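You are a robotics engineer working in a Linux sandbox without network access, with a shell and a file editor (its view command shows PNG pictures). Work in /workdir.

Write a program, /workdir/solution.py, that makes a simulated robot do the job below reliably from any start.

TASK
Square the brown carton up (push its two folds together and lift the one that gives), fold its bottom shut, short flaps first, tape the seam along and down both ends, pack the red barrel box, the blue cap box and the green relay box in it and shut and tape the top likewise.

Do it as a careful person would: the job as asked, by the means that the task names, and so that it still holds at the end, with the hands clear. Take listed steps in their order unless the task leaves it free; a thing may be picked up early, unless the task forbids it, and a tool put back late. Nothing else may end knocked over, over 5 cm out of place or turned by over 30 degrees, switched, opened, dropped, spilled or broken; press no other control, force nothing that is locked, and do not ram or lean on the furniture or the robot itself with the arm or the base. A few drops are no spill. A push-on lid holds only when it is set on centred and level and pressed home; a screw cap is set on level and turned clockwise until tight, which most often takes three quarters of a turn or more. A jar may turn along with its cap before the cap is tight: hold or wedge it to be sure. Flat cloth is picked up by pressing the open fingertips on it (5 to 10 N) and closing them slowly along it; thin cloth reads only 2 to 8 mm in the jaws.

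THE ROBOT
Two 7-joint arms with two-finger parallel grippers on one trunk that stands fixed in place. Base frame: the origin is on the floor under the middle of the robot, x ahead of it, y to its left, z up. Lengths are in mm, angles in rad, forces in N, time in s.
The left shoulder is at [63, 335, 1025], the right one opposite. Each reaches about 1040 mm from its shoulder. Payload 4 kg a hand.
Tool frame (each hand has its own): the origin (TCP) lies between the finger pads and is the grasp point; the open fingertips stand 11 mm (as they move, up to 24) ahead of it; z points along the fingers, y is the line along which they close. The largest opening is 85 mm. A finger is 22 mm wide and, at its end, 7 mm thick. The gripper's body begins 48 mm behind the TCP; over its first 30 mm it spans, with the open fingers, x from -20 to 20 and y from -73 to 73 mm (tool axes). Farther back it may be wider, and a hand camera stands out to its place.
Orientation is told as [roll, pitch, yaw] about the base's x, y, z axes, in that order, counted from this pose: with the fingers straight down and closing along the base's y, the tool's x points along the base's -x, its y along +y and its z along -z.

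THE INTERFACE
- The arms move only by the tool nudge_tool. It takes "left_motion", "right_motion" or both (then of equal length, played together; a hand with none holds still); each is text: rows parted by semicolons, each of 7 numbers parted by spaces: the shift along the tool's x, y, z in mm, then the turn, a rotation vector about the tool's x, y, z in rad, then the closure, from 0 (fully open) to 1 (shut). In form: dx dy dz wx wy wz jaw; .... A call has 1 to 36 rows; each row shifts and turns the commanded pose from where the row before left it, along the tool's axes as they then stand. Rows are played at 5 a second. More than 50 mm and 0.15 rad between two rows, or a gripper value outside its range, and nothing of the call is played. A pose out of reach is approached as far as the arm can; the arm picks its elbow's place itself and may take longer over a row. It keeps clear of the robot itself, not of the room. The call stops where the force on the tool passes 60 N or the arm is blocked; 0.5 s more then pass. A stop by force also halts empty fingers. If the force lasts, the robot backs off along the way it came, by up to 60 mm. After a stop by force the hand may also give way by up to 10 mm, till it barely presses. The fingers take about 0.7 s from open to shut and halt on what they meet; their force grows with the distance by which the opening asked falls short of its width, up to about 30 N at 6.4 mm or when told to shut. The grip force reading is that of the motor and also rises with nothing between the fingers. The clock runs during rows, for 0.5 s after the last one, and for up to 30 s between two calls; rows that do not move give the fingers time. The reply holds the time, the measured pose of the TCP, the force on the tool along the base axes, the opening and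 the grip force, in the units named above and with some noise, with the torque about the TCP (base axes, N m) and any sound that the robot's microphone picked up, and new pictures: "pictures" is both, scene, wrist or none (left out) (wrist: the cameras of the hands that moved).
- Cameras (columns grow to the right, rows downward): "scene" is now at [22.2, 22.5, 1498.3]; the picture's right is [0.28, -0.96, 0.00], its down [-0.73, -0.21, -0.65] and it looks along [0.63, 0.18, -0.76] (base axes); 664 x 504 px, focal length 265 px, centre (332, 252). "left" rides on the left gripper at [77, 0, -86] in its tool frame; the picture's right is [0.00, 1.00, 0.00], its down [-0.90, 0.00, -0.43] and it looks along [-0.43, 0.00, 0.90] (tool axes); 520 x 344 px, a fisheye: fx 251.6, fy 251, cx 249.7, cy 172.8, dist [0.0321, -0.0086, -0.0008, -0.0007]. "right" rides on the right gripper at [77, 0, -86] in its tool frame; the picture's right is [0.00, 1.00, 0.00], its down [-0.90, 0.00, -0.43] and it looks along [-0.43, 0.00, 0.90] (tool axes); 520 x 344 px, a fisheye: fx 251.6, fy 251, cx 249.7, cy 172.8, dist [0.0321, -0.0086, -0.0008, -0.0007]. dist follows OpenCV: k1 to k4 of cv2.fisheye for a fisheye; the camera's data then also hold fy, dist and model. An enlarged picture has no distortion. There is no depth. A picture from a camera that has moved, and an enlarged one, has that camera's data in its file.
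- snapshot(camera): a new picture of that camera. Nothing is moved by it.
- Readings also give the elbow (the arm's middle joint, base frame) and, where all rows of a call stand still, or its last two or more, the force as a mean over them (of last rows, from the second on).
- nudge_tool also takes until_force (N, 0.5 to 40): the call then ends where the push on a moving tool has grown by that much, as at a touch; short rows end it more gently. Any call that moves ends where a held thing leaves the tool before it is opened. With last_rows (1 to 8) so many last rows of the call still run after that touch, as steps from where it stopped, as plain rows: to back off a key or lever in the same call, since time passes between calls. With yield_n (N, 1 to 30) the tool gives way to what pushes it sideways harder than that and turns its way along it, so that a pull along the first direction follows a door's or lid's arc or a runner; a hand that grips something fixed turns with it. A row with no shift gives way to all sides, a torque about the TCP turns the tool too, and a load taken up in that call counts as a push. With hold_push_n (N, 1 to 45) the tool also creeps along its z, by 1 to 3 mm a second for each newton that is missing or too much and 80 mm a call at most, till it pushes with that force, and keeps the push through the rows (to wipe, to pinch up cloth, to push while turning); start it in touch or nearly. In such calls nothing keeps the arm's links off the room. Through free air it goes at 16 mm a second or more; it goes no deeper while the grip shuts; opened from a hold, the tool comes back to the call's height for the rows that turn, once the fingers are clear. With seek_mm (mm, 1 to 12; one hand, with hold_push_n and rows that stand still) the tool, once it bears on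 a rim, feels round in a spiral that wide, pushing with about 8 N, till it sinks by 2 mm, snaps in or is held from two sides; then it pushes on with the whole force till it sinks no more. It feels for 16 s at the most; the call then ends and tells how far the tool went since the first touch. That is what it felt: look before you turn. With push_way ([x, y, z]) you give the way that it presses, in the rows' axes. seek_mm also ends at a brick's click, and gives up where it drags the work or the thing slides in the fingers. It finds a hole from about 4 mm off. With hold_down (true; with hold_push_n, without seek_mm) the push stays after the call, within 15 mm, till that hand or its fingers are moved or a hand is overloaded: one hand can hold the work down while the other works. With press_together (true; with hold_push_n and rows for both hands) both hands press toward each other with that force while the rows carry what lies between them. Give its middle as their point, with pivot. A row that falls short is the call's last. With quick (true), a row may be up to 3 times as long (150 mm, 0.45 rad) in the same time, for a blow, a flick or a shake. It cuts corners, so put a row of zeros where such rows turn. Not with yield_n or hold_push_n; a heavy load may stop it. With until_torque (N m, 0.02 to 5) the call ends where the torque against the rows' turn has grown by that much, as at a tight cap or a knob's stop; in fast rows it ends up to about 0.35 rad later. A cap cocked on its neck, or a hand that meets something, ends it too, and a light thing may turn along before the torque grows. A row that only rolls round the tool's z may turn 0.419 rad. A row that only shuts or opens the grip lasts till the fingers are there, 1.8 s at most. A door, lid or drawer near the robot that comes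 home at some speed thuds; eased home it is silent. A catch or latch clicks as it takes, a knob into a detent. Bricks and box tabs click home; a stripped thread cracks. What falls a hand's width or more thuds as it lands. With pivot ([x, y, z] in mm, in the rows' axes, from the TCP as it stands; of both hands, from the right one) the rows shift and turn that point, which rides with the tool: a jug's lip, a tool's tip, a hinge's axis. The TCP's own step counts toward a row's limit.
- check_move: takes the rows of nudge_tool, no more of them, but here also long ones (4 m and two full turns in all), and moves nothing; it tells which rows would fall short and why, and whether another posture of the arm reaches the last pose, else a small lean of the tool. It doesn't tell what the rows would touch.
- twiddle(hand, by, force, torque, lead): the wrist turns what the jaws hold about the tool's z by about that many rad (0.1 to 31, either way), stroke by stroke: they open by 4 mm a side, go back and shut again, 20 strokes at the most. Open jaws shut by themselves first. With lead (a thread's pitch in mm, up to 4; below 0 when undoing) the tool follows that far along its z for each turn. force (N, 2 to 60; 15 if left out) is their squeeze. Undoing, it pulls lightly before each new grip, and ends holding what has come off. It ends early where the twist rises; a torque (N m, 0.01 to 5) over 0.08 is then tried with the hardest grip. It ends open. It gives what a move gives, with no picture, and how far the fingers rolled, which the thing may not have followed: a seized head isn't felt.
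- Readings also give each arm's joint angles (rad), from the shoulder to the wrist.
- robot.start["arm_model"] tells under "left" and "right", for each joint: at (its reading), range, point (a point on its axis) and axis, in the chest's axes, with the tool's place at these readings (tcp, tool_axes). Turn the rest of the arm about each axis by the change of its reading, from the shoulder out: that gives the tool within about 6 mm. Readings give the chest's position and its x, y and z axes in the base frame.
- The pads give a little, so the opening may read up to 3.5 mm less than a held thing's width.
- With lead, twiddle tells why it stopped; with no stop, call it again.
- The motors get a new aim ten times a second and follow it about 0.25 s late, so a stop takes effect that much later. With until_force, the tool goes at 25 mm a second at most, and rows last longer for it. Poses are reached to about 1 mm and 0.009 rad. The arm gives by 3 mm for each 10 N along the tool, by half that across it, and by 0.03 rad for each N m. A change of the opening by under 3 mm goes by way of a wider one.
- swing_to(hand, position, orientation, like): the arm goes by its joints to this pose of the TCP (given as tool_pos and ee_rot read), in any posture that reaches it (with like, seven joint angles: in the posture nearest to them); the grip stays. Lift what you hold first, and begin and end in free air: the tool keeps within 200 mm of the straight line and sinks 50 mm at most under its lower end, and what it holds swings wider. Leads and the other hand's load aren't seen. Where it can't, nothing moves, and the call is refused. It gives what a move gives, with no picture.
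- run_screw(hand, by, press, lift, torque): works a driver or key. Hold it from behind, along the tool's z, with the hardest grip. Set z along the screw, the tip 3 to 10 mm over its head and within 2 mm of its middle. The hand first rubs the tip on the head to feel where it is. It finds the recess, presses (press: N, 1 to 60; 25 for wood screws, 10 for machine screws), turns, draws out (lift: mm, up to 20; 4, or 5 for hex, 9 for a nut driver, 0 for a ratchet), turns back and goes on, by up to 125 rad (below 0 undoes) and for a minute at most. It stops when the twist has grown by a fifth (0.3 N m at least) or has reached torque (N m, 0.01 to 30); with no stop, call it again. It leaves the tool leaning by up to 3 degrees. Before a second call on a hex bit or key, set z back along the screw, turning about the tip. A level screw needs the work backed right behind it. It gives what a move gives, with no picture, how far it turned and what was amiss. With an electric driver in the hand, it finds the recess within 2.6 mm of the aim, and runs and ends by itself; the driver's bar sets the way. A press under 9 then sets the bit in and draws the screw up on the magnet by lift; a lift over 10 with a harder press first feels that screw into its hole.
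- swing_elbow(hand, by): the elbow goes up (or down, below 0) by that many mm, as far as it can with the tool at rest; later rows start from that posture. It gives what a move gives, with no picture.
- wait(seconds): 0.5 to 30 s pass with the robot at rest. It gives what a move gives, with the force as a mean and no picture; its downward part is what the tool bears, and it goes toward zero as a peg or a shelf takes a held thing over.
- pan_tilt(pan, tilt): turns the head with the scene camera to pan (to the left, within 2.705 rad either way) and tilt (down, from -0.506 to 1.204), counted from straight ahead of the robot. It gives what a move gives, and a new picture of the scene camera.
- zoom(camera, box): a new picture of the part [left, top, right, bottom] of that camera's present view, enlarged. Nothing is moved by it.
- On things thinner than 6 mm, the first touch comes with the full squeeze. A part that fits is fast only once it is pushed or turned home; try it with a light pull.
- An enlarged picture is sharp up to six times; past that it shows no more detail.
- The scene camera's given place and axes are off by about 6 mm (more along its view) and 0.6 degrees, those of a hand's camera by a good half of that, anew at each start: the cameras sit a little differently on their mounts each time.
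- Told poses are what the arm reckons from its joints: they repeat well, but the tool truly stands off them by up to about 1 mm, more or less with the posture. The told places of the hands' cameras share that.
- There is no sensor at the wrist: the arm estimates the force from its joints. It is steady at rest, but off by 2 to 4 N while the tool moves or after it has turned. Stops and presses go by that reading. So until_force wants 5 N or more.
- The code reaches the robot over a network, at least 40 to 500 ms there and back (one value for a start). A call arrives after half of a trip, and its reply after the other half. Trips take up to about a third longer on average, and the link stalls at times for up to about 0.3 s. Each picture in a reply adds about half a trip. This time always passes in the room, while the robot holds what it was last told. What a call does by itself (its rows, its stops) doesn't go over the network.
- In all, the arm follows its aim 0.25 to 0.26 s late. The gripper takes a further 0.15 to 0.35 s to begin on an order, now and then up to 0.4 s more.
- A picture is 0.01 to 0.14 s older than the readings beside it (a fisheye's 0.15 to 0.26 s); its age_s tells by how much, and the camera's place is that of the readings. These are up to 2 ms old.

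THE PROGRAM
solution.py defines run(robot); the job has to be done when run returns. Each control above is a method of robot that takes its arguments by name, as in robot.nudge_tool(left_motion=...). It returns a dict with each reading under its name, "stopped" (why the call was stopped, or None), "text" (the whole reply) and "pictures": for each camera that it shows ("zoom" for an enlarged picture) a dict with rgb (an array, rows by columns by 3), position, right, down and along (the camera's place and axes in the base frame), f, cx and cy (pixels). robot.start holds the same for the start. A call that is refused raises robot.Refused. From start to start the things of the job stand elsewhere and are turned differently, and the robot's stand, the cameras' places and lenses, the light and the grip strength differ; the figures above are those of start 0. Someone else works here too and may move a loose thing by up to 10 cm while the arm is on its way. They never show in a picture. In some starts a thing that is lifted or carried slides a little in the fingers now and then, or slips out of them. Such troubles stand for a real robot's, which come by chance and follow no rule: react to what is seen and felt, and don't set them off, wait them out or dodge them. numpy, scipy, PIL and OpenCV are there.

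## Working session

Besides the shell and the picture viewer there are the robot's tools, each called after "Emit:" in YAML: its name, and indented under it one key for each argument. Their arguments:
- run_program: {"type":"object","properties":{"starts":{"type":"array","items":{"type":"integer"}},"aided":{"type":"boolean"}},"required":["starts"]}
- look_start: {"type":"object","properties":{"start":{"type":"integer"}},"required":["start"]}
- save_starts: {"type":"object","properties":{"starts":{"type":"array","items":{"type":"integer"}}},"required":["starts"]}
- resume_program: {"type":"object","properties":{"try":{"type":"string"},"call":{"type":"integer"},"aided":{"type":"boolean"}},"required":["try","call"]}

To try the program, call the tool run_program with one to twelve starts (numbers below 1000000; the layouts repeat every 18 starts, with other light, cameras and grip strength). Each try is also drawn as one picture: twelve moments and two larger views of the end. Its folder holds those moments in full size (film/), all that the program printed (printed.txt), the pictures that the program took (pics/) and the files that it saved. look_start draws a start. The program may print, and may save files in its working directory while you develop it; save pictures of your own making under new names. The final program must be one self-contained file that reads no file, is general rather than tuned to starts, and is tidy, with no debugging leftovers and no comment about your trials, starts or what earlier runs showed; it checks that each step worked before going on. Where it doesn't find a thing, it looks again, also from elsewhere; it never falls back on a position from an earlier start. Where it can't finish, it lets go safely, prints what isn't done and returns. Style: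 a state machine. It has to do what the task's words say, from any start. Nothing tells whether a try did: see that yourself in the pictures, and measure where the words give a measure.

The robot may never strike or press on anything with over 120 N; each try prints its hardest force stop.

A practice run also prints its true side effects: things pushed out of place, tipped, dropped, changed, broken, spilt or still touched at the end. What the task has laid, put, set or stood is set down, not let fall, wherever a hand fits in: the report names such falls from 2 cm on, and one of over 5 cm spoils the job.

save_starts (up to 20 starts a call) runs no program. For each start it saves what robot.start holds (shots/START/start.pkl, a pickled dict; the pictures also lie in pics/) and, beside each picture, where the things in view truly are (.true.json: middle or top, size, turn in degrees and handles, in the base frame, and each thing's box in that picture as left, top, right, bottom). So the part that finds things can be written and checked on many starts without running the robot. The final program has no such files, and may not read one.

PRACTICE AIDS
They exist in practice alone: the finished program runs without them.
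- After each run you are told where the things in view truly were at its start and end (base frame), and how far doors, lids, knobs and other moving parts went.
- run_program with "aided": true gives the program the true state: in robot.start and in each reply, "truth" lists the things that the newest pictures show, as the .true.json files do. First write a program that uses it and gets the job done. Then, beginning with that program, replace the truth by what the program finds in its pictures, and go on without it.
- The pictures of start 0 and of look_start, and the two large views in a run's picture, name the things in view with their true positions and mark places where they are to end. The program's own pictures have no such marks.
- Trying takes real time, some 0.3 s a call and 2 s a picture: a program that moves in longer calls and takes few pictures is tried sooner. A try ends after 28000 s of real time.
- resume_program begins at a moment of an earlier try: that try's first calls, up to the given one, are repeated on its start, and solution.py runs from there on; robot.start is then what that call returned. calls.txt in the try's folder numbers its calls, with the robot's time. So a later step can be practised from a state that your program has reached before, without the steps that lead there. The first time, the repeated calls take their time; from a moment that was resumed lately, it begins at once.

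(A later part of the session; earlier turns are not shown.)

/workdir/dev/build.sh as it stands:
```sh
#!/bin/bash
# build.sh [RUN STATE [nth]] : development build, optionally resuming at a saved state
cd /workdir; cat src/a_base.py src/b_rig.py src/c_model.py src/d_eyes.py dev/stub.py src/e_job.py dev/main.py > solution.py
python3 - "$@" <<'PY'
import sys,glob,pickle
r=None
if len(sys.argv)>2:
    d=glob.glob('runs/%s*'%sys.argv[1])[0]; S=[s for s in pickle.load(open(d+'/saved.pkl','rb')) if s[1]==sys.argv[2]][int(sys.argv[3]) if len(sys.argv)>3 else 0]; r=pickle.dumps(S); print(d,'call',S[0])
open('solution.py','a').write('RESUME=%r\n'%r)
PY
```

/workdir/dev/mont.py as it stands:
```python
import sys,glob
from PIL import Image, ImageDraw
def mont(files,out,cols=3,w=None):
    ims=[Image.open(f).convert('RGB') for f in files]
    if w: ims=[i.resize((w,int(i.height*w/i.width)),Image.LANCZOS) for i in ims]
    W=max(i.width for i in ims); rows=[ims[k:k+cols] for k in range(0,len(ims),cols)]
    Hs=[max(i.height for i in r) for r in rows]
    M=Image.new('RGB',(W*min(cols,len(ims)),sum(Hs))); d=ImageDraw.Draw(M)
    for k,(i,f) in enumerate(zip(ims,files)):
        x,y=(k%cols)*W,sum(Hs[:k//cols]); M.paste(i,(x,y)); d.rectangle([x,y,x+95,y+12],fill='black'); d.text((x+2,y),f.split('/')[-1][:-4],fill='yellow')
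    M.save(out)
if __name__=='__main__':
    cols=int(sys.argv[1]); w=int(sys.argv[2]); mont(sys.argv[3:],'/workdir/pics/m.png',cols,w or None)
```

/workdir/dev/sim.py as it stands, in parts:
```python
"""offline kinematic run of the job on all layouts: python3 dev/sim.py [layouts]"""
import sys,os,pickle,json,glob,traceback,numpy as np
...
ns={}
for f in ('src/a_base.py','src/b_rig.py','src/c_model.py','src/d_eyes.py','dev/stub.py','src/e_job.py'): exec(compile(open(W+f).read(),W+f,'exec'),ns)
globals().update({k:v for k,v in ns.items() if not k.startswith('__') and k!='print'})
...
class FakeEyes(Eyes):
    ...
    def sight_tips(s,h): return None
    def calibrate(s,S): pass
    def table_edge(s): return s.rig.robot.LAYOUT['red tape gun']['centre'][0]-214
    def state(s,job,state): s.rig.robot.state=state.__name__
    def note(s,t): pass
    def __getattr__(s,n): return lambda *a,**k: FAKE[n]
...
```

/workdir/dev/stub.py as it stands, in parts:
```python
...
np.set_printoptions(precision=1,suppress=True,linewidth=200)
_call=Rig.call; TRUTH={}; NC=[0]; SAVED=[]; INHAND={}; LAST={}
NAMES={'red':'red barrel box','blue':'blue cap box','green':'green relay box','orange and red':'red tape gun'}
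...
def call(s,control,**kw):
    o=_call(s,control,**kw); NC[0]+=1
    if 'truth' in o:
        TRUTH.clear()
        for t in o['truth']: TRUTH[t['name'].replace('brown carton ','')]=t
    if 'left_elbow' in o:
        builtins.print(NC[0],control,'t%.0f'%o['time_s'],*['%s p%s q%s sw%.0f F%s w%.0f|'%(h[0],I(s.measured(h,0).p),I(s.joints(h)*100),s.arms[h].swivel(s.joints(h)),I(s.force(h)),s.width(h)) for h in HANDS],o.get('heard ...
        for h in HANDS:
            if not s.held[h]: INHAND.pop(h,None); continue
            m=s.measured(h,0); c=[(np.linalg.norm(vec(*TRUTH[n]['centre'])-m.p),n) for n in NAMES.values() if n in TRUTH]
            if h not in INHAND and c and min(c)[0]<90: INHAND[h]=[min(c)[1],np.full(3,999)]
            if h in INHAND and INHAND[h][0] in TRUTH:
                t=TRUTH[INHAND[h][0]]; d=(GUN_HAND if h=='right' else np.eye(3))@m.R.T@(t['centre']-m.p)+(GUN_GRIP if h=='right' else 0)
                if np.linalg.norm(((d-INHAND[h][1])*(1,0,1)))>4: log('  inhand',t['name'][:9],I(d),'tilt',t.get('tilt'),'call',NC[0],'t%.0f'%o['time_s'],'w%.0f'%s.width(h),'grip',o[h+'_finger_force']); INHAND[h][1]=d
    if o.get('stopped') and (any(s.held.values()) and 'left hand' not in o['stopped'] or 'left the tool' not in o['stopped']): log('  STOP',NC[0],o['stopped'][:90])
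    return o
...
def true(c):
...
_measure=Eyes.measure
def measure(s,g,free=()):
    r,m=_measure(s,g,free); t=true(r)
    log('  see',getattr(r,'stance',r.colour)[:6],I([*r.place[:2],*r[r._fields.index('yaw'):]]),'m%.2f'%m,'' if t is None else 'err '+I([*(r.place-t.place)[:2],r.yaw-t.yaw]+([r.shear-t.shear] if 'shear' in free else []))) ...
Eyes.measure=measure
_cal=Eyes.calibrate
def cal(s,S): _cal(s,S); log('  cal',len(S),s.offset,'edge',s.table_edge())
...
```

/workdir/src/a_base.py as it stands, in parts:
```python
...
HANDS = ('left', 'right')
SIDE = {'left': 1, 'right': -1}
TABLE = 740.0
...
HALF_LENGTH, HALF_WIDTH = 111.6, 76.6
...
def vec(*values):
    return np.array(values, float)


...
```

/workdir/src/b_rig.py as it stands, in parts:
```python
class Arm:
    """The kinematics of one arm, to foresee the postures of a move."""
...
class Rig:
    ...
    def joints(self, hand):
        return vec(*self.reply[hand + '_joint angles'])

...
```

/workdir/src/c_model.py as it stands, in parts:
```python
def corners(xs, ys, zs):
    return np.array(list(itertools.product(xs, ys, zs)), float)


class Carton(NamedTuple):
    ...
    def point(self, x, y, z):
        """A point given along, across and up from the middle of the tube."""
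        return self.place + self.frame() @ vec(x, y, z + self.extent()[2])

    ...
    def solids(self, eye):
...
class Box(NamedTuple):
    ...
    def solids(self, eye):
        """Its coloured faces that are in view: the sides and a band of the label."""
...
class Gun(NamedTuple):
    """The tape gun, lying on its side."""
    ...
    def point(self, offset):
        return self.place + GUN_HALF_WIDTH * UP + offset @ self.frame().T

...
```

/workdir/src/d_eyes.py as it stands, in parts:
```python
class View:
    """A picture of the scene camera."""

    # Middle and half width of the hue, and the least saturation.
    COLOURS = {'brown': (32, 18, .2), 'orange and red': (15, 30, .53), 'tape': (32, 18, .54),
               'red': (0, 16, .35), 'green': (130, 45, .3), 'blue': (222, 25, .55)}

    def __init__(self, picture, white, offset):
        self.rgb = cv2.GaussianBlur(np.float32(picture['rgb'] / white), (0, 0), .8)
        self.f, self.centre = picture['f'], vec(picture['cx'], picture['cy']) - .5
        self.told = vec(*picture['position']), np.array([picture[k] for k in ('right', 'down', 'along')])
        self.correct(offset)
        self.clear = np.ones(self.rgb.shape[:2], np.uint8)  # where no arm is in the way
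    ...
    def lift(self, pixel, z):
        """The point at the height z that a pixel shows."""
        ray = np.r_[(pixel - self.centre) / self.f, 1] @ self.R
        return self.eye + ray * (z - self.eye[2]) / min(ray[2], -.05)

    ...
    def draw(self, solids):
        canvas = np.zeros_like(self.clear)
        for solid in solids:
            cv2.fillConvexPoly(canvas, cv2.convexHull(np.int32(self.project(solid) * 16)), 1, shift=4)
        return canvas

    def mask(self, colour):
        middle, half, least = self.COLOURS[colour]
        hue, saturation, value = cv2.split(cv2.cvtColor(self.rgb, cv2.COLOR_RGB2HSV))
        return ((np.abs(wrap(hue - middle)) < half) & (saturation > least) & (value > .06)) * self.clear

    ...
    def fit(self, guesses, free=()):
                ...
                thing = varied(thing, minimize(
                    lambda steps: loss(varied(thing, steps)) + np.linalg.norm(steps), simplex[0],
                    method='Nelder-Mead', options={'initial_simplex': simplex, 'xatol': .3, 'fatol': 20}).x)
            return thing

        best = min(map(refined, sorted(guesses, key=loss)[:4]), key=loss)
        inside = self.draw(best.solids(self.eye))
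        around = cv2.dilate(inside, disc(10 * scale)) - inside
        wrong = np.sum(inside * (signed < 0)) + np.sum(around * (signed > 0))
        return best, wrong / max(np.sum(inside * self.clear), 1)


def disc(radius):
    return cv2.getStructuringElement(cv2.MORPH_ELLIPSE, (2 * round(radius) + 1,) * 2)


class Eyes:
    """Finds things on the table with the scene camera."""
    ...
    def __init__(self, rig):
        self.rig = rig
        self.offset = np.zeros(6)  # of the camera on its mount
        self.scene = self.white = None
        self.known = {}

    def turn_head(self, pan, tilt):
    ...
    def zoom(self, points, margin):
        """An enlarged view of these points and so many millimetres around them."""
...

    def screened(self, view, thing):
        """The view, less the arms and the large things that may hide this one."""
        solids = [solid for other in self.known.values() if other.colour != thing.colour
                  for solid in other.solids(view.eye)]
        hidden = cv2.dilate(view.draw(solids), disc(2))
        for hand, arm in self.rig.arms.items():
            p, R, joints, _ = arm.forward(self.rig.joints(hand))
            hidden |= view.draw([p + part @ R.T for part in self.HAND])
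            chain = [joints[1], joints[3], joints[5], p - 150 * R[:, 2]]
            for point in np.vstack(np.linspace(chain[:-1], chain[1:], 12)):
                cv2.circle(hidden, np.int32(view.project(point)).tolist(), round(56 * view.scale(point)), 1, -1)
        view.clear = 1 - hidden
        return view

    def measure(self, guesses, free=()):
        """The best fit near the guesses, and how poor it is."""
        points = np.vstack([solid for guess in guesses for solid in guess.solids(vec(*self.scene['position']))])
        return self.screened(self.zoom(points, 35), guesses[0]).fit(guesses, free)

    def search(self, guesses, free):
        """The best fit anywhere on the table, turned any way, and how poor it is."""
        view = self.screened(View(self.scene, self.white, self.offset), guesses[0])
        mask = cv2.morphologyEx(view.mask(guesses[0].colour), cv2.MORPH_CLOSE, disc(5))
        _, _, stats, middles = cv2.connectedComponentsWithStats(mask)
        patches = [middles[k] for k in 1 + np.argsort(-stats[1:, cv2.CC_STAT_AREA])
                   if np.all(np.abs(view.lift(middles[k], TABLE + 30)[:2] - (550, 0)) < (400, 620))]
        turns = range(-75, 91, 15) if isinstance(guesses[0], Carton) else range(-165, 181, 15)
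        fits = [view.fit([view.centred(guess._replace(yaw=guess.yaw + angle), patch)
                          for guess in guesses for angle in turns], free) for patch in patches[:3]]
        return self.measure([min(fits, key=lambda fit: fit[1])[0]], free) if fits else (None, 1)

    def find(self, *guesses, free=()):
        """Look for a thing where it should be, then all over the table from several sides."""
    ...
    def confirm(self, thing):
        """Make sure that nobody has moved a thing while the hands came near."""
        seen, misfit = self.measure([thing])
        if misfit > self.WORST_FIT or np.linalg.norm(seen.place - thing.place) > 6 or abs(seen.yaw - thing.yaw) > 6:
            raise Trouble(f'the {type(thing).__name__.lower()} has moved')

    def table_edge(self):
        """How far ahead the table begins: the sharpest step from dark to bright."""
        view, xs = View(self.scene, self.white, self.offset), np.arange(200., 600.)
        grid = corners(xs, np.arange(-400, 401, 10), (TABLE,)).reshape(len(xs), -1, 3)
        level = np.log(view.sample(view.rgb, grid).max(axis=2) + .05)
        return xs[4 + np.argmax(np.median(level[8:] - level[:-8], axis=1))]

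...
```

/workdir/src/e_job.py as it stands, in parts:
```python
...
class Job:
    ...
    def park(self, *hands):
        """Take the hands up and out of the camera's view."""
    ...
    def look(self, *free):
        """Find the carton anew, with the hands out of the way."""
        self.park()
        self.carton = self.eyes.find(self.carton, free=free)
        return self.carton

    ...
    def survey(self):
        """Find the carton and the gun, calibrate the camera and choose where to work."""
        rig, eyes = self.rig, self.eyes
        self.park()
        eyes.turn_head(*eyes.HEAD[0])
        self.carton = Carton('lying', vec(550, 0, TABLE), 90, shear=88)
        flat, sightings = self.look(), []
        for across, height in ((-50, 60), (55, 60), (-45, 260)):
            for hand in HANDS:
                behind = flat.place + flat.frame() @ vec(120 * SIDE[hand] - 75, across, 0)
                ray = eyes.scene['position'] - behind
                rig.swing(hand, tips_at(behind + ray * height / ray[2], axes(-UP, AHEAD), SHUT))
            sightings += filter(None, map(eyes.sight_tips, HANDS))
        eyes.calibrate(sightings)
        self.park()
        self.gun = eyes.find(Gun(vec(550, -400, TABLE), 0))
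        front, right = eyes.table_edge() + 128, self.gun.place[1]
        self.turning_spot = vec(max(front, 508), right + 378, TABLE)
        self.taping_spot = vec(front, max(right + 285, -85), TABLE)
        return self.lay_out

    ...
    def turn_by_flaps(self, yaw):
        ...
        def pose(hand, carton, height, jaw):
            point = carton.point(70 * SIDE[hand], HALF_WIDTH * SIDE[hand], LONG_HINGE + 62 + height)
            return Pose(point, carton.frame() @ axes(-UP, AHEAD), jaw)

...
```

View /workdir/pics/m.png

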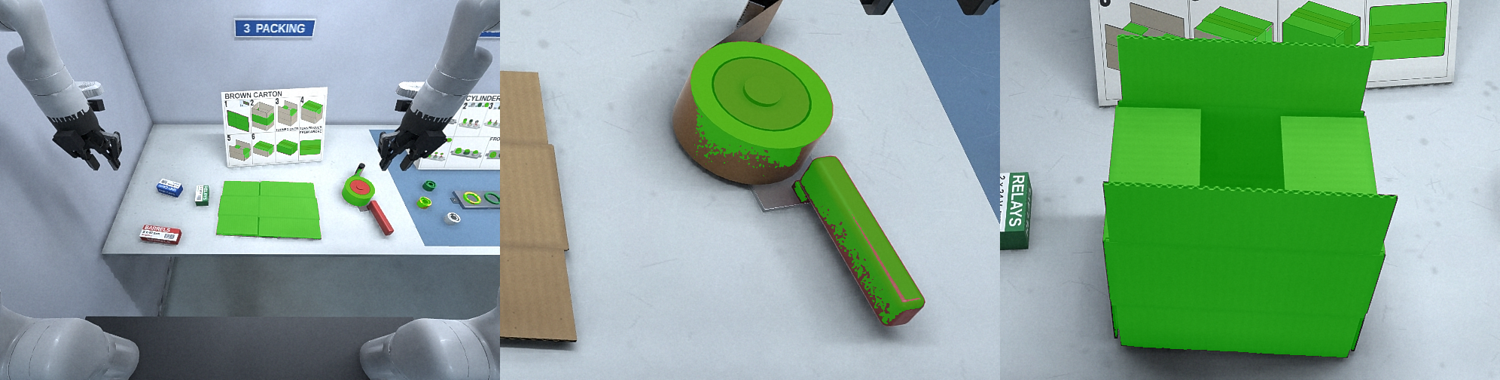

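```bash
cd /workdir && python3 - <<'EOF'
import re
def sub(f,a,b,n=1):
    s=open(f).read(); assert a in s,(f,a); open(f,'w').write(s.replace(a,b,n))
E='src/d_eyes.py'; J='src/e_job.py'
sub(E,"'orange and red': (15, 30, .53)","'orange and red': (15, 32, .28)")
sub(E,"""        wrong = np.sum(inside * (signed < 0)) + np.sum(around * (signed > 0))
        return best, wrong / max(np.sum(inside * self.clear), 1)""","""        wrong = np.sum(inside * (signed < 0)) + np.sum(around * (signed > 0))
        doubt = 30 * scale ** 2 + .02 * np.sum(inside * (signed == 0))
        return best, (wrong + doubt) / (np.sum(inside * self.clear) + doubt)""")
sub(E,"""        self.known = {}
""","""        self.known = {}  # the carton and the gun, by colour
        self.drawings = []
""")
sub(E,"""        hidden = cv2.dilate(view.draw(solids), disc(2))""","""        hidden = cv2.dilate(view.draw(solids + self.drawings), disc(2))""")
sub(E,"""    def table_edge(self):""",'''    def note_drawings(self):
        """Remember the brown drawings on the leaflet, not to take them for the carton."""
        view = self.screened(self.zoom(corners((650, 950), (-400, 300), (TABLE, TABLE + 150)), 0), None)
        outlines, _ = cv2.findContours(cv2.dilate(view.mask('brown'), disc(2)), cv2.RETR_EXTERNAL, cv2.CHAIN_APPROX_SIMPLE)
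        patches = [np.array([view.lift(pixel, TABLE + 80) for pixel in cv2.convexHull(outline)[:, 0]])
                   for outline in outlines]
        self.drawings = [patch for patch in patches if patch[:, 0].min() > 600]

    def table_edge(self):''')
sub(E,"def screened(self, view, thing):","def screened(self, view, colour):")
sub(E,"other.colour != thing.colour","other.colour != colour")
sub(E,"35), guesses[0]).fit","35), guesses[0].colour).fit")
sub(E,"self.offset), guesses[0])","self.offset), guesses[0].colour)")
sub(J,"""        self.park()
        self.gun = eyes.find(Gun(vec(550, -400, TABLE), 0))
""","""        self.look()
        self.gun = eyes.find(Gun(vec(550, -400, TABLE), 0))
        eyes.note_drawings()
""")
sub(J,"carton.point(70 * SIDE[hand], HALF_WIDTH","carton.point(60 * SIDE[hand] - 15, HALF_WIDTH")
S='dev/stub.py'
sub(S,"    r,m=_measure(s,g,free); t=true(r)\n","""    r,m=_measure(s,g,free); t=true(r)
    with np.printoptions(precision=4,threshold=10**9): MEAS.append(repr(dict(n=LAST.get('z',0)-1,state=LAST['state'],g=g,free=free,t=t,r=r,m=m,q={h:s.rig.joints(h) for h in HANDS},e={k:v for k,v in vars(s).items() if k not in('rig','scene')})))
    pickle.dump((MEAS,{k:s.rig.robot.start[k] for k in('arm_model','chest position')}),open('meas.pkl','wb'))
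""")
sub(S,"SAVED=[];","SAVED=[]; MEAS=[];")
sub(S,"NC[0]+=1\n","NC[0]+=1; LAST['z']=LAST.get('z',0)+(control=='zoom')\n")
sub('dev/sim.py',"    def calibrate(s,S): pass\n","    def calibrate(s,S): pass\n    def note_drawings(s): pass\n    def confirm(s,t): pass\n")
EOF
cat > dev/ed.py <<'EOF'
def sub(f,a,b,n=1):
    s=open(f).read(); assert a in s,(f,a); open(f,'w').write(s.replace(a,b,n))
A='/workdir/src/a_base.py'; B='/workdir/src/b_rig.py'; M='/workdir/src/c_model.py'; E='/workdir/src/d_eyes.py'; J='/workdir/src/e_job.py'; S='/workdir/dev/stub.py'
EOF
export OMP_NUM_THREADS=1 OPENBLAS_NUM_THREADS=1; python3 dev/sim.py 8 10; dev/build.sh
```

```text
8 n320/10  j6l=4(pack:373) lim6r=8(turn_over:354) gap=-6(fold_long:259) wall=27(survey:60) leaf=-8(tape:315) handle_x=41(tape:328)
10 n340/14  far=6(tape:338) gap=-5(fold_long:259)
```

Emit:
run_program:
  starts: [3,7]
  aided: true

```text
start 3: the program ran to its end; ended at 1206 s after 482 calls; force stops 0; side effects: none; picture: runs/046_start3/film.png
truly, at the start (base frame, mm): brown carton middle [538.0, 5.0, 742.0], turned -93.0 degrees; red barrel box middle [413.0, 304.0, 755.0], turned -98.0 degrees; brown carton inside top [496.0, 7.0, 818.0], turned -93.0 degrees; blue cap box middle [616.0, 315.0, 758.0], turned 71.0 degrees; green relay box middle [580.0, 183.0, 756.0], turned -177.0 degrees; brown carton back wall middle [530.0, -145.0, 751.0], turned to 178.0 degrees (shut 90.0, open 0.0); brown carton back top flap middle [617.0, -149.0, 751.0], turned to 0.0 degrees (shut 90.0, open 0.0); brown carton back bottom flap middle [444.0, -141.0, 751.0], turned to 0.0 degrees (shut 90.0, open 0.0); brown carton left wall middle [540.0, 40.0, 748.0], turned to 2.0 degrees (shut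 90.0, open 0.0); brown carton front top flap middle [624.0, 1.0, 742.0], turned to 0.0 degrees (shut 90.0, open 0.0); brown carton front bottom flap middle [452.0, 9.0, 742.0], turned to 0.0 degrees (shut 90.0, open 0.0); brown carton left top flap middle [622.0, 36.0, 748.0], turned to 0.0 degrees (shut 90.0, open 0.0); brown carton left bottom flap middle [457.0, 44.0, 748.0], turned to 0.0 degrees (shut 90.0, open 0.0); leaflet middle [857.0, -103.0, 873.0], turned -84.0 degrees; red tape gun middle [559.0, -431.0, 769.0], turned 10.0 degrees
truly, at the end (base frame, mm): brown carton middle [473.0, -8.0, 790.0], turned 5.0 degrees; red barrel box middle [427.0, -89.0, 762.0], turned 94.0 degrees; brown carton inside top [480.0, -84.0, 748.0], turned 5.0 degrees; blue cap box middle [485.0, -84.0, 762.0], turned -84.0 degrees; green relay box middle [559.0, -78.0, 764.0], turned 94.0 degrees; brown carton back top flap middle [479.0, -123.0, 838.0], turned to 90.2 degrees (shut 90.0, open 0.0); brown carton back wall middle [482.0, -161.0, 790.0], turned to 88.6 degrees (shut 90.0, open 0.0); red tape gun middle [562.0, -418.0, 769.0], turned 11.0 degrees; brown carton left top flap middle [404.0, -92.0, 834.0], turned to 90.0 degrees (shut 90.0, open 0.0); brown carton right top flap middle [551.0, -78.0, 834.0], turned to 90.0 degrees (shut 90.0, open 0.0); brown carton front top flap middle [476.0, -46.0, 838.0], turned to 90.3 degrees (shut 90.0, open 0.0); brown carton left wall middle [366.0, -94.0, 790.0], turned to 91.4 degrees (shut 90.0, open 0.0); brown carton back bottom flap middle [479.0, -123.0, 742.0], turned to 90.0 degrees (shut 90.0, open 0.0); brown carton left bottom flap middle [404.0, -92.0, 745.0], turned to 89.7 degrees (shut 90.0, open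 0.0); brown carton right wall middle [589.0, -75.0, 790.0], turned to 91.4 degrees (shut 90.0, open 0.0)
truly, parts that move: brown carton back wall turns from 90 (shut) to 0 (open) degrees: 178 at the start, 45 to 178 on the way, 88.6 at the end; brown carton back top flap turns from 90 (shut) to 0 (open) degrees: 0 at the start, -2.5 to 90.3 on the way, 90.2 at the end; brown carton back bottom flap turns from 90 (shut) to 0 (open) degrees: 0 at the start, 0 to 90.4 on the way, 90 at the end; brown carton left wall turns from 90 (shut) to 0 (open) degrees: 2 at the start, 2 to 135 on the way, 91.4 at the end; brown carton front top flap turns from 90 (shut) to 0 (open) degrees: 0 at the start, -1.5 to 90.3 on the way, 90.3 at the end; brown carton front bottom flap turns from 90 (shut) to 0 (open) degrees: 0 at the start, -0.2 to 90.5 on the way, 90 at the end; brown carton left top flap turns from 90 (shut) to 0 (open) degrees: 0 at the start, 0 to 127.2 on the way, 90 at the end; brown carton left bottom flap turns from 90 (shut) to 0 (open) degrees: 0 at the start, -0.1 to 149.9 on the way, 89.7 at the end

start 7: the program ran to its end; ended at 617 s after 247 calls; force stops 0; side effects: none; picture: runs/046_start7/film.png
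truly, at the start (base frame, mm): brown carton middle [490.0, -68.0, 742.0], turned -98.0 degrees; red barrel box middle [333.0, 208.0, 755.0], turned 59.0 degrees; brown carton inside top [448.0, -62.0, 818.0], turned -98.0 degrees; blue cap box middle [597.0, 111.0, 758.0], turned -18.0 degrees; green relay box middle [452.0, 251.0, 756.0], turned -124.0 degrees; brown carton back wall middle [469.0, -216.0, 751.0], turned to 178.0 degrees (shut 90.0, open 0.0); brown carton back top flap middle [555.0, -228.0, 751.0], turned to 0.0 degrees (shut 90.0, open 0.0); brown carton front top flap middle [575.0, -79.0, 742.0], turned to 0.0 degrees (shut 90.0, open 0.0); brown carton back bottom flap middle [384.0, -204.0, 751.0], turned to 0.0 degrees (shut 90.0, open 0.0); brown carton left wall middle [494.0, -33.0, 748.0], turned to 2.0 degrees (shut 90.0, open 0.0); brown carton left top flap middle [576.0, -44.0, 748.0], turned to 0.0 degrees (shut 90.0, open 0.0); brown carton front bottom flap middle [404.0, -56.0, 742.0], turned to 0.0 degrees (shut 90.0, open 0.0); brown carton left bottom flap middle [413.0, -22.0, 748.0], turned to 0.0 degrees (shut 90.0, open 0.0); leaflet middle [791.0, -39.0, 873.0], turned -85.0 degrees; red tape gun middle [459.0, -431.0, 769.0], turned 10.0 degrees
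truly, at the end (base frame, mm): brown carton middle [346.0, -14.0, 864.0], turned -154.0 degrees; red barrel box middle [333.0, 208.0, 755.0], turned 59.0 degrees; brown carton inside top [379.0, -84.0, 906.0], turned -154.0 degrees; blue cap box middle [598.0, 114.0, 758.0], turned -16.0 degrees; green relay box middle [452.0, 251.0, 756.0], turned -124.0 degrees; brown carton back wall middle [409.0, -154.0, 864.0], turned to 91.5 degrees (shut 90.0, open 0.0); brown carton back bottom flap middle [393.0, -120.0, 912.0], turned to 90.3 degrees (shut 90.0, open 0.0); brown carton left bottom flap middle [443.0, -52.0, 905.0], turned to 94.2 degrees (shut 90.0, open 0.0); brown carton right bottom flap middle [311.0, -117.0, 906.0], turned to 93.0 degrees (shut 90.0, open 0.0); brown carton back top flap middle [409.0, -154.0, 778.0], turned to 0.7 degrees (shut 90.0, open 0.0); brown carton front bottom flap middle [362.0, -49.0, 912.0], turned to 90.5 degrees (shut 90.0, open 0.0); brown carton left wall middle [478.0, -36.0, 864.0], turned to 88.5 degrees (shut 90.0, open 0.0); brown carton right wall middle [277.0, -133.0, 864.0], turned to 88.5 degrees (shut 90.0, open 0.0); brown carton left top flap middle [478.0, -36.0, 782.0], turned to 0.1 degrees (shut 90.0, open 0.0); brown carton right top flap middle [277.0, -133.0, 782.0], turned to 0.0 degrees (shut 90.0, open 0.0); red tape gun middle [463.0, -426.0, 769.0], turned 11.0 degrees
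truly, parts that move: brown carton back wall turns from 90 (shut) to 0 (open) degrees: 178 at the start, 45 to 178 on the way, 91.5 at the end; brown carton back top flap turns from 90 (shut) to 0 (open) degrees: 0 at the start, 0 to 3.2 on the way, 0.7 at the end; brown carton front top flap turns from 90 (shut) to 0 (open) degrees: 0 at the start, -1.8 to 1.4 on the way, 0.6 at the end; brown carton back bottom flap turns from 90 (shut) to 0 (open) degrees: 0 at the start, -0.1 to 90.4 on the way, 90.3 at the end; brown carton left wall turns from 90 (shut) to 0 (open) degrees: 2 at the start, 2 to 135 on the way, 88.5 at the end; brown carton left top flap turns from 90 (shut) to 0 (open) degrees: 0 at the start, 0 to 0.1 on the way, 0.1 at the end; brown carton front bottom flap turns from 90 (shut) to 0 (open) degrees: 0 at the start, -0.2 to 90.5 on the way, 90.5 at the end; brown carton left bottom flap turns from 90 (shut) to 0 (open) degrees: 0 at the start, -0.1 to 150.2 on the way, 94.2 at the end
```

```bash
cd /workdir; for d in $(ls -d runs/*|tail -2); do echo $d; cat $d/log.txt | sed -E 's/ +/ /g' | tr '\n' ';' | sed 's/;==/\n/g; s/ see / /g'; echo; done
```

```text
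runs/046_start3
== survey call 0 t=0; lying 537,5,88,88,0,0 m0.02 err -1,0,1; cal 6 [ 0.8 -0.2 3.1 0.1 0. 0. ] edge 348.0; lying 536,5,88,88,0,0 m0.03 err -2,0,1; orange 556,-426,10,0 m0.08 err -3,5,0
 lay_out call 27 t=49; lying 536,5,87,88,0,0 m0.03 err -2,0,0; lying 537,6,87,88,0,0 m0.02 err -1,1,0
 lay_out call 36 t=73; lying 511,-47,90,88,0,0 m0.02 err -1,0,0
 square call 44 t=95; lying 512,-47,91,91,0,0 m0.02 err 0,0,1,0; lying 512,-46,91,91,0,0 m0.02 err 0,1,1; lying 514,-45,91,2,0,0 m0.02 err 1,0,0; turned l e0,6,0 F3,11,-2| r e2,-6,-1 F3,-12,-2| C440,-47,876 y-87 t90 LW=86 
 true_up call 78 t=184; invert 517,-53,98,29,0,0 m0.02 err 3,-2,1,1; invert 518,-53,98,29,0,0 m0.03 err 3,-2,1
 true_up call 96 t=232; invert 508,-48,90,0,0,0 m0.03 err 2,1,1,1
 fold_short call 99 t=237; invert 508,-49,91,1,0,0 m0.03 err 2,0,2,2; invert 508,-49,91,1,0,0 m0.03 err 2,0,2; folded l e0,-2,3 F5,-4,1| r e0,2,2 F2,3,7| C430,-51,864 y-91 t90 Lb=149 Rb=148 ; invert 508,-50,90,1,29,0 m0.04 err 1,-1,1;!! fold_short: the short flaps are not folded
 fold_short call 116 t=294; invert 509,-52,90,1,0,0 m0.09 err 2,-3,1,3; invert 509,-52,90,1,0,0 m0.09 err 2,-3,1; folded l e0,-1,1 F5,-4,0| r e0,0,1 F2,3,5| C430,-50,864 y-91 t90 Lb=150 Rb=155 ; invert 508,-50,90,1,16,0 m0.04 err 1,-1,1;!! fold_short: the short flaps are not folded
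 fold_short call 133 t=352; invert 509,-52,91,2,0,0 m0.09 err 2,-2,2,3; invert 509,-52,91,2,0,0 m0.09 err 2,-2,2; folded l e0,0,1 F5,-4,0| r e0,0,0 F3,3,4| C430,-50,864 y-91 t90 Lb=150 Rb=155 ; invert 508,-51,91,2,92,0 m0.04 err 1,-1,2
 turn_to_tape call 150 t=408; invert 508,-51,90,1,92,0 m0.04 err 1,-1,1,2; invert 509,-49,92,1,92,0 m0.06 err 2,1,3
 fold_long call 162 t=438; invert 476,-84,5,-4,92,0 m0.14 err 0,0,-2,-4; invert 475,-84,6,-5,92,0 m0.13 err -1,0,-1,-5; invert 475,-83,6,-5,92,0 m0.14 err -2,1,-1; folded l e1,-3,6 F2,-3,6| r e0,3,5 F2,2,8| C469,-8,864 y-174 t90 Rb=94 ; invert 478,-84,5,-5,92,59 m0.07 err 0,0,-1
 take_gun call 184 t=506; invert 478,-84,5,-5,92,58 m0.07 err 0,1,-1,-4; orange 557,-426,11,0 m0.08 err -2,5,1; orange 555,-428,10,0 m0.07 err -4,3,0; inhand red tape 1,1,0 tilt 80 call 197 t529 w22 grip 42.6
 tape call 198 t=530; invert 478,-84,5,-5,92,58 m0.07 err 0,1,-1; far l e-1,-2,9 F0,0,16| r e3,-1,2 F10,0,-6| C467,-10,865 y-175 t90 Rb=94 r; far top l e-4,-2,9 F-5,-1,17| r e3,-1,1 F8,-1,-7| C465,-10,867 y-175 t90 Rb=94 rr; near top l e-1,-2,11 F-1,2,17| r e0,1,7 F4,0,11| C469,-11,864 y-175 t90 Rb=94 rrrrrrr; near l e5,0,12 F8,0,15| r e-4,0,0 F-10,0,-4| C474,-9,865 y-174 t90 Rb=94 rr; cut -41 l e3,0,12 F4,1,16| r e0,0,-1 F-3,-2,-5| C473,-10,864 y-174 t90 Rb=94 
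 lay_gun_down call 226 t=607; invert 478,-84,5,-5,92,58 m0.06 err 0,1,-1
 turn_over call 235 t=633; invert 478,-84,5,-5,92,58 m0.06 err 0,1,-1; invert 478,-84,5,-5,92,58 m0.06 err 0,1,-1; turned l e1,6,-1 F1,9,0| r e0,-6,-1 F-1,-8,1| C509,29,862 y-15 t89 Rb=94 
 turn_over call 249 t=664; on end 510,-50,-2,0,0,0 m0.04 err 2,-1,0; on end 510,-50,-2,0,0,0 m0.04 err 1,-1,0; turned l e2,6,0 F1,10,-1| r e0,-6,-1 F-1,-7,-1| C509,29,800 y1 t90 Rb=93 
 turn_to_pack call 267 t=704; uprigh 508,-47,1,2,0,0 m0.04 err 1,1,1,1; uprigh 509,-49,0,2,0,0 m0.05 err 2,-1,0
 pack call 283 t=736; uprigh 476,-84,91,2,0,0 m0.04 err 0,1,1,0; red 790,338,35,0 m1.00 err 377,34,133; red 442,283,-145,0 m0.84 err 29,-21,-47; red 576,-425,46,0 m0.51 err 163,-729,144; red 441,284,-141,0 m0.81 err 28,-20,-43;!! pack: the red box is not to be seen
 pack call 295 t=760; uprigh 475,-84,91,2,0,0 m0.04 err -1,1,1,0; red 792,280,24,0 m1.00 err 379,-24,122; red 441,283,-144,0 m0.83 err 28,-21,-46; red 577,-423,46,0 m0.50 err 164,-727,144; red 440,283,-142,0 m0.81 err 27,-21,-44;!! pack: the red box is not to be seen
 pack call 305 t=773; uprigh 475,-84,91,2,0,0 m0.04 err -1,1,1,0; red 792,275,20,0 m1.00 err 379,-29,118; red 441,284,-143,0 m0.83 err 28,-20,-45; red 577,-424,46,0 m0.50 err 164,-728,144; red 414,301,-98,0 m0.11 err 1,-3,0; green 773,276,34,0 m1.00 err 193,93,-149; green 579,181,184,0 m0.11 err -1,-2,1; blue 615,313,70,0 m0.09 err -1,-2,-1; red 414,303,-98,0 m0.11 err 1,-1,0; inhand red barre -1,0,15 tilt 0 call 326 t808 w44 grip 41.6
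 pack call 333 t=823; uprigh 477,-84,91,1,0,0 m0.07 err 0,1,1,0; green 773,312,32,0 m1.00 err 193,129,-151; green 579,181,184,0 m0.12 err -1,-2,1; blue 615,313,70,0 m0.09 err -1,-2,-1; green 579,182,185,0 m0.09 err -1,-1,2; inhand green rel -1,0,14 tilt 0 call 347 t847 w46 grip 42.9
 pack call 356 t=869; uprigh 479,-86,91,1,0,0 m0.08 err 0,1,1,0; blue 615,313,70,0 m0.09 err -1,-2,-1; blue 615,314,69,0 m0.08 err -1,-1,-2; inhand blue cap 0,0,12 tilt 0 call 367 t894 w44 grip 41.9
 fold_short call 373 t=906; uprigh 479,-86,91,1,0,0 m0.10 err 0,1,1,0; uprigh 479,-86,90,1,0,0 m0.10 err 0,1,0; folded l e1,-2,3 F1,-2,5| r e0,2,2 F4,0,4| C402,-84,790 y90 t90 Lt=126 Rt=125 ; uprigh 479,-85,90,1,84,0 m0.08 err 0,1,0
 turn_to_tape call 392 t=968; uprigh 479,-85,91,2,78,0 m0.08 err 0,1,1,1; uprigh 480,-84,91,2,78,0 m0.07 err 1,2,1
 fold_long call 406 t=998; uprigh 473,-84,2,-2,78,0 m0.22 err -1,1,-1,-3; uprigh 473,-84,2,-2,78,0 m0.22 err -1,1,-1,-3; uprigh 473,-84,2,-2,78,0 m0.22 err -1,1,-1; begun l e2,1,5 F1,2,10| r e1,-1,2 F2,-5,4| C473,-6,790 y4 t90 Bt=58 Lt=100 Rt=99 ; folded l e1,-5,7 F0,-2,5| r e1,3,7 F1,3,15| C473,-7,790 y4 t90 ; uprigh 476,-83,3,-2,78,57 m0.09 err 0,1,-1
 take_gun call 433 t=1082; uprigh 476,-83,3,0,78,58 m0.09 err 0,1,-1,-2; orange 560,-420,11,0 m0.08 err -2,5,0; orange 558,-422,10,0 m0.08 err -4,3,-1; inhand red tape 1,0,0 tilt 80 call 444 t1102 w22 grip 42.7
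 tape call 445 t=1104; uprigh 476,-83,3,0,78,58 m0.08 err 0,1,-1; far l e1,-1,9 F1,0,16| r e3,-2,2 F7,0,-5| C473,-7,790 y4 t90 rsr; far top l e-1,-2,9 F-1,0,16| r e3,-2,1 F8,-1,-9| C472,-7,791 y4 t90 srr; near top l e-1,1,12 F-6,5,18| r e-1,2,7 F3,0,12| C472,-7,790 y4 t90 rrrrrr; near l e5,0,12 F5,-2,15| r e-5,2,1 F-11,0,-2| C477,-9,790 y4 t90 rr; cut -50 l e5,0,12 F5,-1,15| r e1,1,-1 F-1,0,-6| C478,-9,790 y4 t90 
 lay_gun_down call 472 t=1180; uprigh 478,-84,4,0,78,58 m0.07 err 0,1,-1;
runs/046_start7
== survey call 0 t=0; lying 482,-58,83,88,0,0 m0.01 err -8,10,1;!! survey: the fingertips are not to be seen
 survey call 20 t=39; lying 482,-58,83,88,0,0 m0.01 err -8,10,1; cal 4 [ 3.9 -2.3 7.4 -0. -0.3 0.4] edge 247.0; lying 486,-67,83,88,0,0 m0.02 err -4,1,1; orange 459,-429,12,0 m0.07 err 0,2,2
 lay_out call 47 t=77; lying 487,-67,83,88,0,0 m0.02 err -3,1,1; lying 487,-66,83,88,0,0 m0.02 err -3,2,1
 lay_out call 56 t=100; lying 506,-52,89,88,0,0 m0.02 err -3,1,0
 square call 64 t=120; lying 506,-52,89,89,0,0 m0.02 err -3,1,0,0; lying 507,-51,90,89,0,0 m0.02 err -2,2,1; lying 509,-51,89,2,0,0 m0.02 err 0,-1,0; turned l e0,5,0 F0,10,1| r e2,-6,-1 F3,-10,-2| C439,-51,874 y-85 t89 LW=84 
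 true_up call 99 t=208; invert 514,-54,100,28,0,0 m0.02 err -2,0,0,0; invert 515,-54,100,28,0,0 m0.02 err -1,0,0
 true_up call 117 t=253; invert 509,-50,91,1,0,0 m0.03 err -1,2,1,1
 fold_short call 120 t=258; invert 509,-51,91,1,0,0 m0.03 err -2,1,1,1; invert 509,-51,91,1,0,0 m0.03 err -2,1,1; folded l e0,-2,2 F2,-2,4| r e0,3,3 F2,2,5| C434,-49,864 y-90 t90 Lb=146 Rb=150 ; invert 509,-48,91,1,15,0 m0.03 err -1,1,1;!! fold_short: the short flaps are not folded
 fold_short call 137 t=314; invert 508,-50,91,2,0,0 m0.07 err -2,-1,1,2; invert 508,-49,91,2,0,0 m0.07 err -2,0,1; folded l e0,-1,0 F1,-2,5| r e0,1,0 F2,3,3| C433,-49,864 y-90 t90 Lb=150 Rb=153 ; invert 508,-49,92,2,92,0 m0.03 err -2,1,2
 turn_to_tape call 154 t=369; invert 508,-49,91,2,92,0 m0.03 err -2,1,1,1; invert 509,-48,92,2,92,0 m0.04 err -1,1,2
 fold_long call 166 t=399; invert 375,-85,23,-1,92,0 m0.05 err -1,1,-1,-2; invert 375,-84,23,-1,92,0 m0.04 err -1,1,-1; folded l e2,-3,6 F1,-4,9| r e-1,4,4 F-1,6,10| C346,-13,864 y-155 t90 Fb=87 Rb=93 ; invert 374,-83,24,-1,92,56 m0.06 err -2,1,-1
 take_gun call 186 t=465; invert 375,-83,25,0,92,57 m0.06 err -1,1,0,-2; orange 459,-429,11,0 m0.08 err 0,2,1; orange 458,-431,10,0 m0.05 err -1,0,0; inhand red tape 0,0,1 tilt 80 call 197 t486 w22 grip 43.4
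 tape call 198 t=487; invert 374,-83,24,0,92,57 m0.06 err -2,1,-1; far l e-2,-2,8 F-4,0,12| r e3,0,2 F8,7,-4| C344,-15,865 y-155 t90 Rb=93 r; far top l e-5,-3,8 F-9,-2,14| r e3,0,1 F7,7,-7| C342,-15,867 y-155 t90 Rb=93 rr; near top l e1,-2,12 F-5,1,23| r e-2,1,6 F3,4,11| C346,-16,864 y-155 t90 Bt=3 Rb=93 rrrrrr; near l e6,-1,12 F3,2,20| r e-5,0,1 F-12,-6,-1| C350,-16,867 y-155 t90 Bt=3 Lb=94 Rb=93 rr; cut -41 l e3,-2,12 F-2,0,20| r e-1,0,0 F-4,-1,-4| C348,-17,864 y-154 t90 Bt=3 Lb=94 Rb=93 
 lay_gun_down call 224 t=565; inhand red tape 6,-1,0 tilt 51 call 225 t573 w22 grip 44.0; invert 376,-84,26,0,92,57 m0.04 err -2,0,0
 turn_over call 233 t=590; invert 376,-84,26,0,92,57 m0.04 err -1,0,0; invert 376,-84,25,0,92,57 m0.04 err -2,0,-1;!! turn_over: a pose is out of reach of the right arm
 turn_over call 242 t=606;!! turn_over: a pose is out of reach of the right arm
 turn_over call 247 t=616;!! turn_over: a pose is out of reach of the right arm;
```

View /workdir/runs/046_start3/film.png

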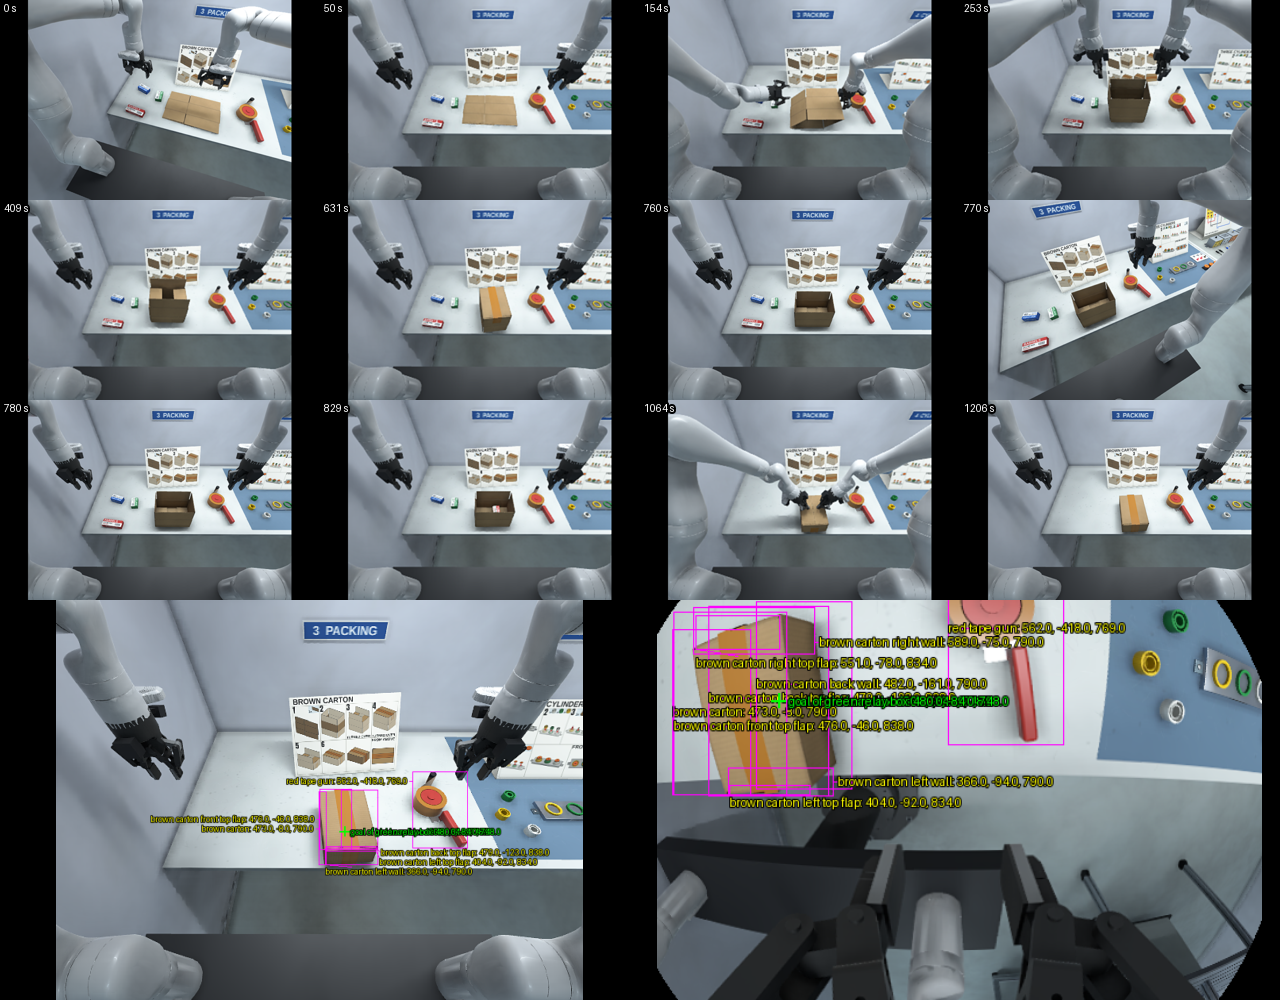

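```bash
cd /workdir && ls -la --time-style=full-iso runs/046_start3 runs/046_start7 | grep -E 'log|film|calls|solution'; ls -la --time-style=full-iso solution.py; tail -3 runs/046_start3/calls.txt | cut -c1-200; ls runs/046_start3/film; python3 dev/mont.py 6 260 $(ls runs/046_start7/pics/*zoom*.png | sed -n '2,7p;9,14p')
```

```text
-rw-r--r--  1 agent agent   10255 1970-01-01 00:00:00.000000000 +0000 calls.txt
drwxr-xr-x  2 agent agent    4096 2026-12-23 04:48:19.215842287 +0000 film
-rw-r--r--  1 agent agent 1322349 1970-01-01 00:00:00.000000000 +0000 film.png
-rw-r--r--  1 agent agent    6527 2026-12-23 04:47:46.488912951 +0000 log.txt
-rw-r--r--  1 agent agent   53538 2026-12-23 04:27:39.174187859 +0000 solution.py
-rw-r--r--  1 agent agent    5117 1970-01-01 00:00:00.000000000 +0000 calls.txt
drwxr-xr-x  2 agent agent    4096 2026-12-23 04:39:55.831864893 +0000 film
-rw-r--r--  1 agent agent 1307501 1970-01-01 00:00:00.000000000 +0000 film.png
-rw-r--r--  1 agent agent    3134 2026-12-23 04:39:28.267866131 +0000 log.txt
-rw-r--r--  1 agent agent   53538 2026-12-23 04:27:40.003487756 +0000 solution.py
-rw-r--r-- 1 agent agent 53538 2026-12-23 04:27:05.235899500 +0000 solution.py
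480 1204.1 s swing_to
481 1205.4 s nudge_tool
482 1205.6 s zoom
00_0s.png
01_50s.png
02_154s.png
03_253s.png
04_409s.png
05_631s.png
06_760s.png
07_770s.png
08_780s.png
09_829s.png
10_1064s.png
11_1206s.png
```

View /workdir/pics/m.png

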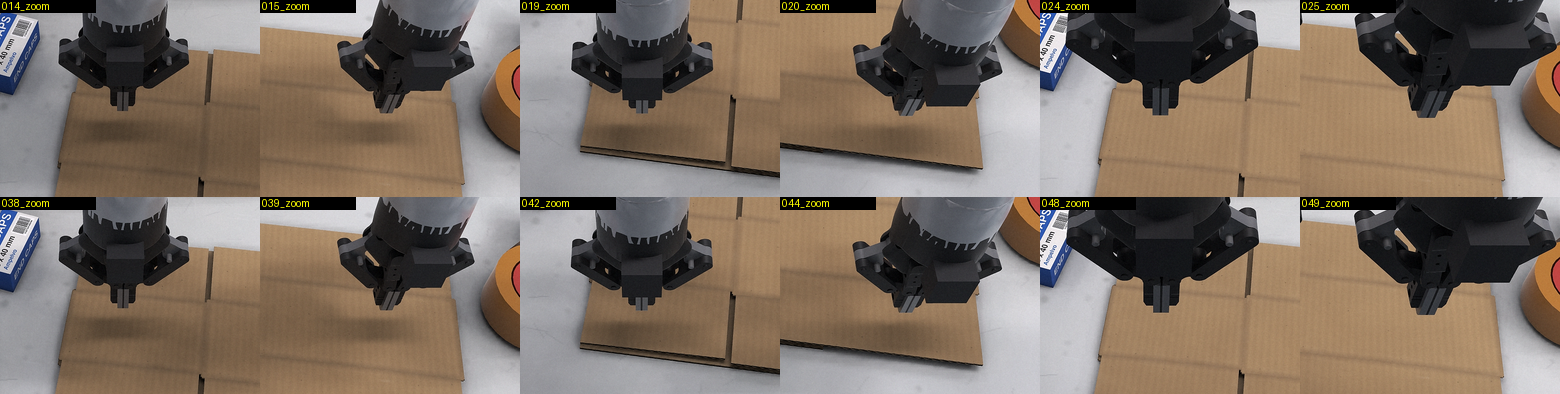

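```bash
cd /workdir
for r in "199,226" "446,472"; do sed -n '1,$p' runs/046_start3/trace.txt | awk -v a=${r%,*} -v b=${r#*,} '$1>=a && $1<=b' | sed -E 's/ l p[^|]*\|//; s/ q[-0-9,]+ sw[-0-9]+//; s/nudge_tool t[0-9]+ r//; s/ w22\|//' | grep -E 'rip|snap'; echo; done
cat > dev/replay.py <<'EOF'
import sys,json,glob,pickle,numpy as np
from PIL import Image
for f in ('a_base','b_rig','c_model','d_eyes'): exec(open(f'/workdir/src/{f}.py').read())
I=lambda v:','.join('%d'%round(x) for x in v)
def pic(f):
    d=json.load(open(f[:-3]+'json')); d['rgb']=np.array(Image.open(f).convert('RGB')); return d
class R0:
    def __init__(s,start,q): s.arms={h:Arm(h,start) for h in HANDS}; s.joints=q.get
def load(run):
    D=glob.glob(f'/workdir/runs/{run}*')[0]; M,start=pickle.load(open(D+'/meas.pkl','rb')); Z=sorted(glob.glob(D+'/pics/*zoom.png'),key=lambda f:int(f.split('/')[-1].split('_')[0]))
    for m in M:
        m=eval(m,dict(vars(np),**globals())); e=Eyes(R0(start,m['q'])); vars(e).update(m['e']); m['eyes']=e; m['file']=Z[m['n']]; yield m
def view(m): e=m['eyes']; return e.screened(View(pic(m['file']),e.white,e.offset),m['g'][0].colour)
def overlay(m,v,thing):
    im=pic(m['file'])['rgb']; k=v.mask(thing.colour)>0; im[k]=im[k]*.7+(0,70,0); im[v.clear==0]=im[v.clear==0]*.6+(0,0,90)
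    cv2.drawContours(im,cv2.findContours(v.draw(thing.solids(v.eye)),cv2.RETR_LIST,cv2.CHAIN_APPROX_NONE)[0],-1,(255,0,255),2); return im
def show(ims,cols=4,w=380):
    ims=[cv2.resize(i,(w,w*504//664),interpolation=cv2.INTER_AREA) for i in ims]; cols=min(cols,len(ims)); ims+=[0*ims[0]]*(-len(ims)%cols)
    Image.fromarray(np.vstack([np.hstack(ims[k:k+cols]) for k in range(0,len(ims),cols)])).save('/workdir/pics/m.png')
EOF
cd dev; python3 - <<'EOF'
from replay import *
L=list(load('046_start3')); P=[m for m in L if m['state']=='fold_long']; R=[m for m in L if m['g'][0].colour=='red']
show([overlay(m,view(m),m['r']) for m in (P[0],P[4],R[1],R[-2])])
EOF
ls ../runs/02[4-9]*/pics/*right*.png ../runs/0[34]*/pics/*right*.png | grep -v 000_ | tr '\n' ' '
```

```text
206  p754,-66,980 F10,0,-6 rip
207  p749,-65,1026 F8,-1,-7 rip, rip
210  p494,-85,1118 F3,-1,7 rip, rip, rip
214  p425,-91,1118 F1,0,10 rip, rip
218  p381,-95,1118 F4,0,11 rip, rip
221  p194,-112,963 F-10,0,-4 rip, rip
224  p261,-107,1035 F-3,-2,-5 snap

452  p754,-74,906 F7,0,-5 rip, snap, rip
453  p748,-74,952 F8,-1,-9 w23| snap, rip, rip
456  p492,-85,1044 F2,1,8 rip, rip, rip
464  p422,-88,1044 F2,-1,8 rip, rip
466  p378,-90,1043 F3,0,12 rip
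469  p190,-101,889 F-11,0,-2 rip, rip
470  p235,-99,943 F-1,0,-6 snap, rip
471  p326,-236,1067 F1,0,-6 snap

../runs/026_start2/pics/085_right.png ../runs/027_start0/pics/003_right.png ../runs/027_start1/pics/003_right.png ../runs/027_start2/pics/003_right.png ../runs/027_start3/pics/003_right.png ../runs/027_start4/pics/003_right.png ../runs/027_start5/pics/003_right.png ../runs/027_start6/pics/003_right.png ../runs/027_start8/pics/003_right.png ../runs/028_start2/pics/086_right.png ../runs/030_start2/pics/087_right.png ../runs/031_start2/pics/087_right.png ../runs/032_start2/pics/087_right.png ../runs/033_start2/pics/087_right.png 
```

```bash
cd /workdir && cp pics/m.png pics/a.png && python3 dev/mont.py 3 506 runs/026_start2/pics/085_right.png runs/028_start2/pics/086_right.png runs/030_start2/pics/087_right.png && cp pics/m.png pics/b.png && python3 dev/mont.py 1 0 pics/a.png pics/b.png
```

```text
(no output)
```

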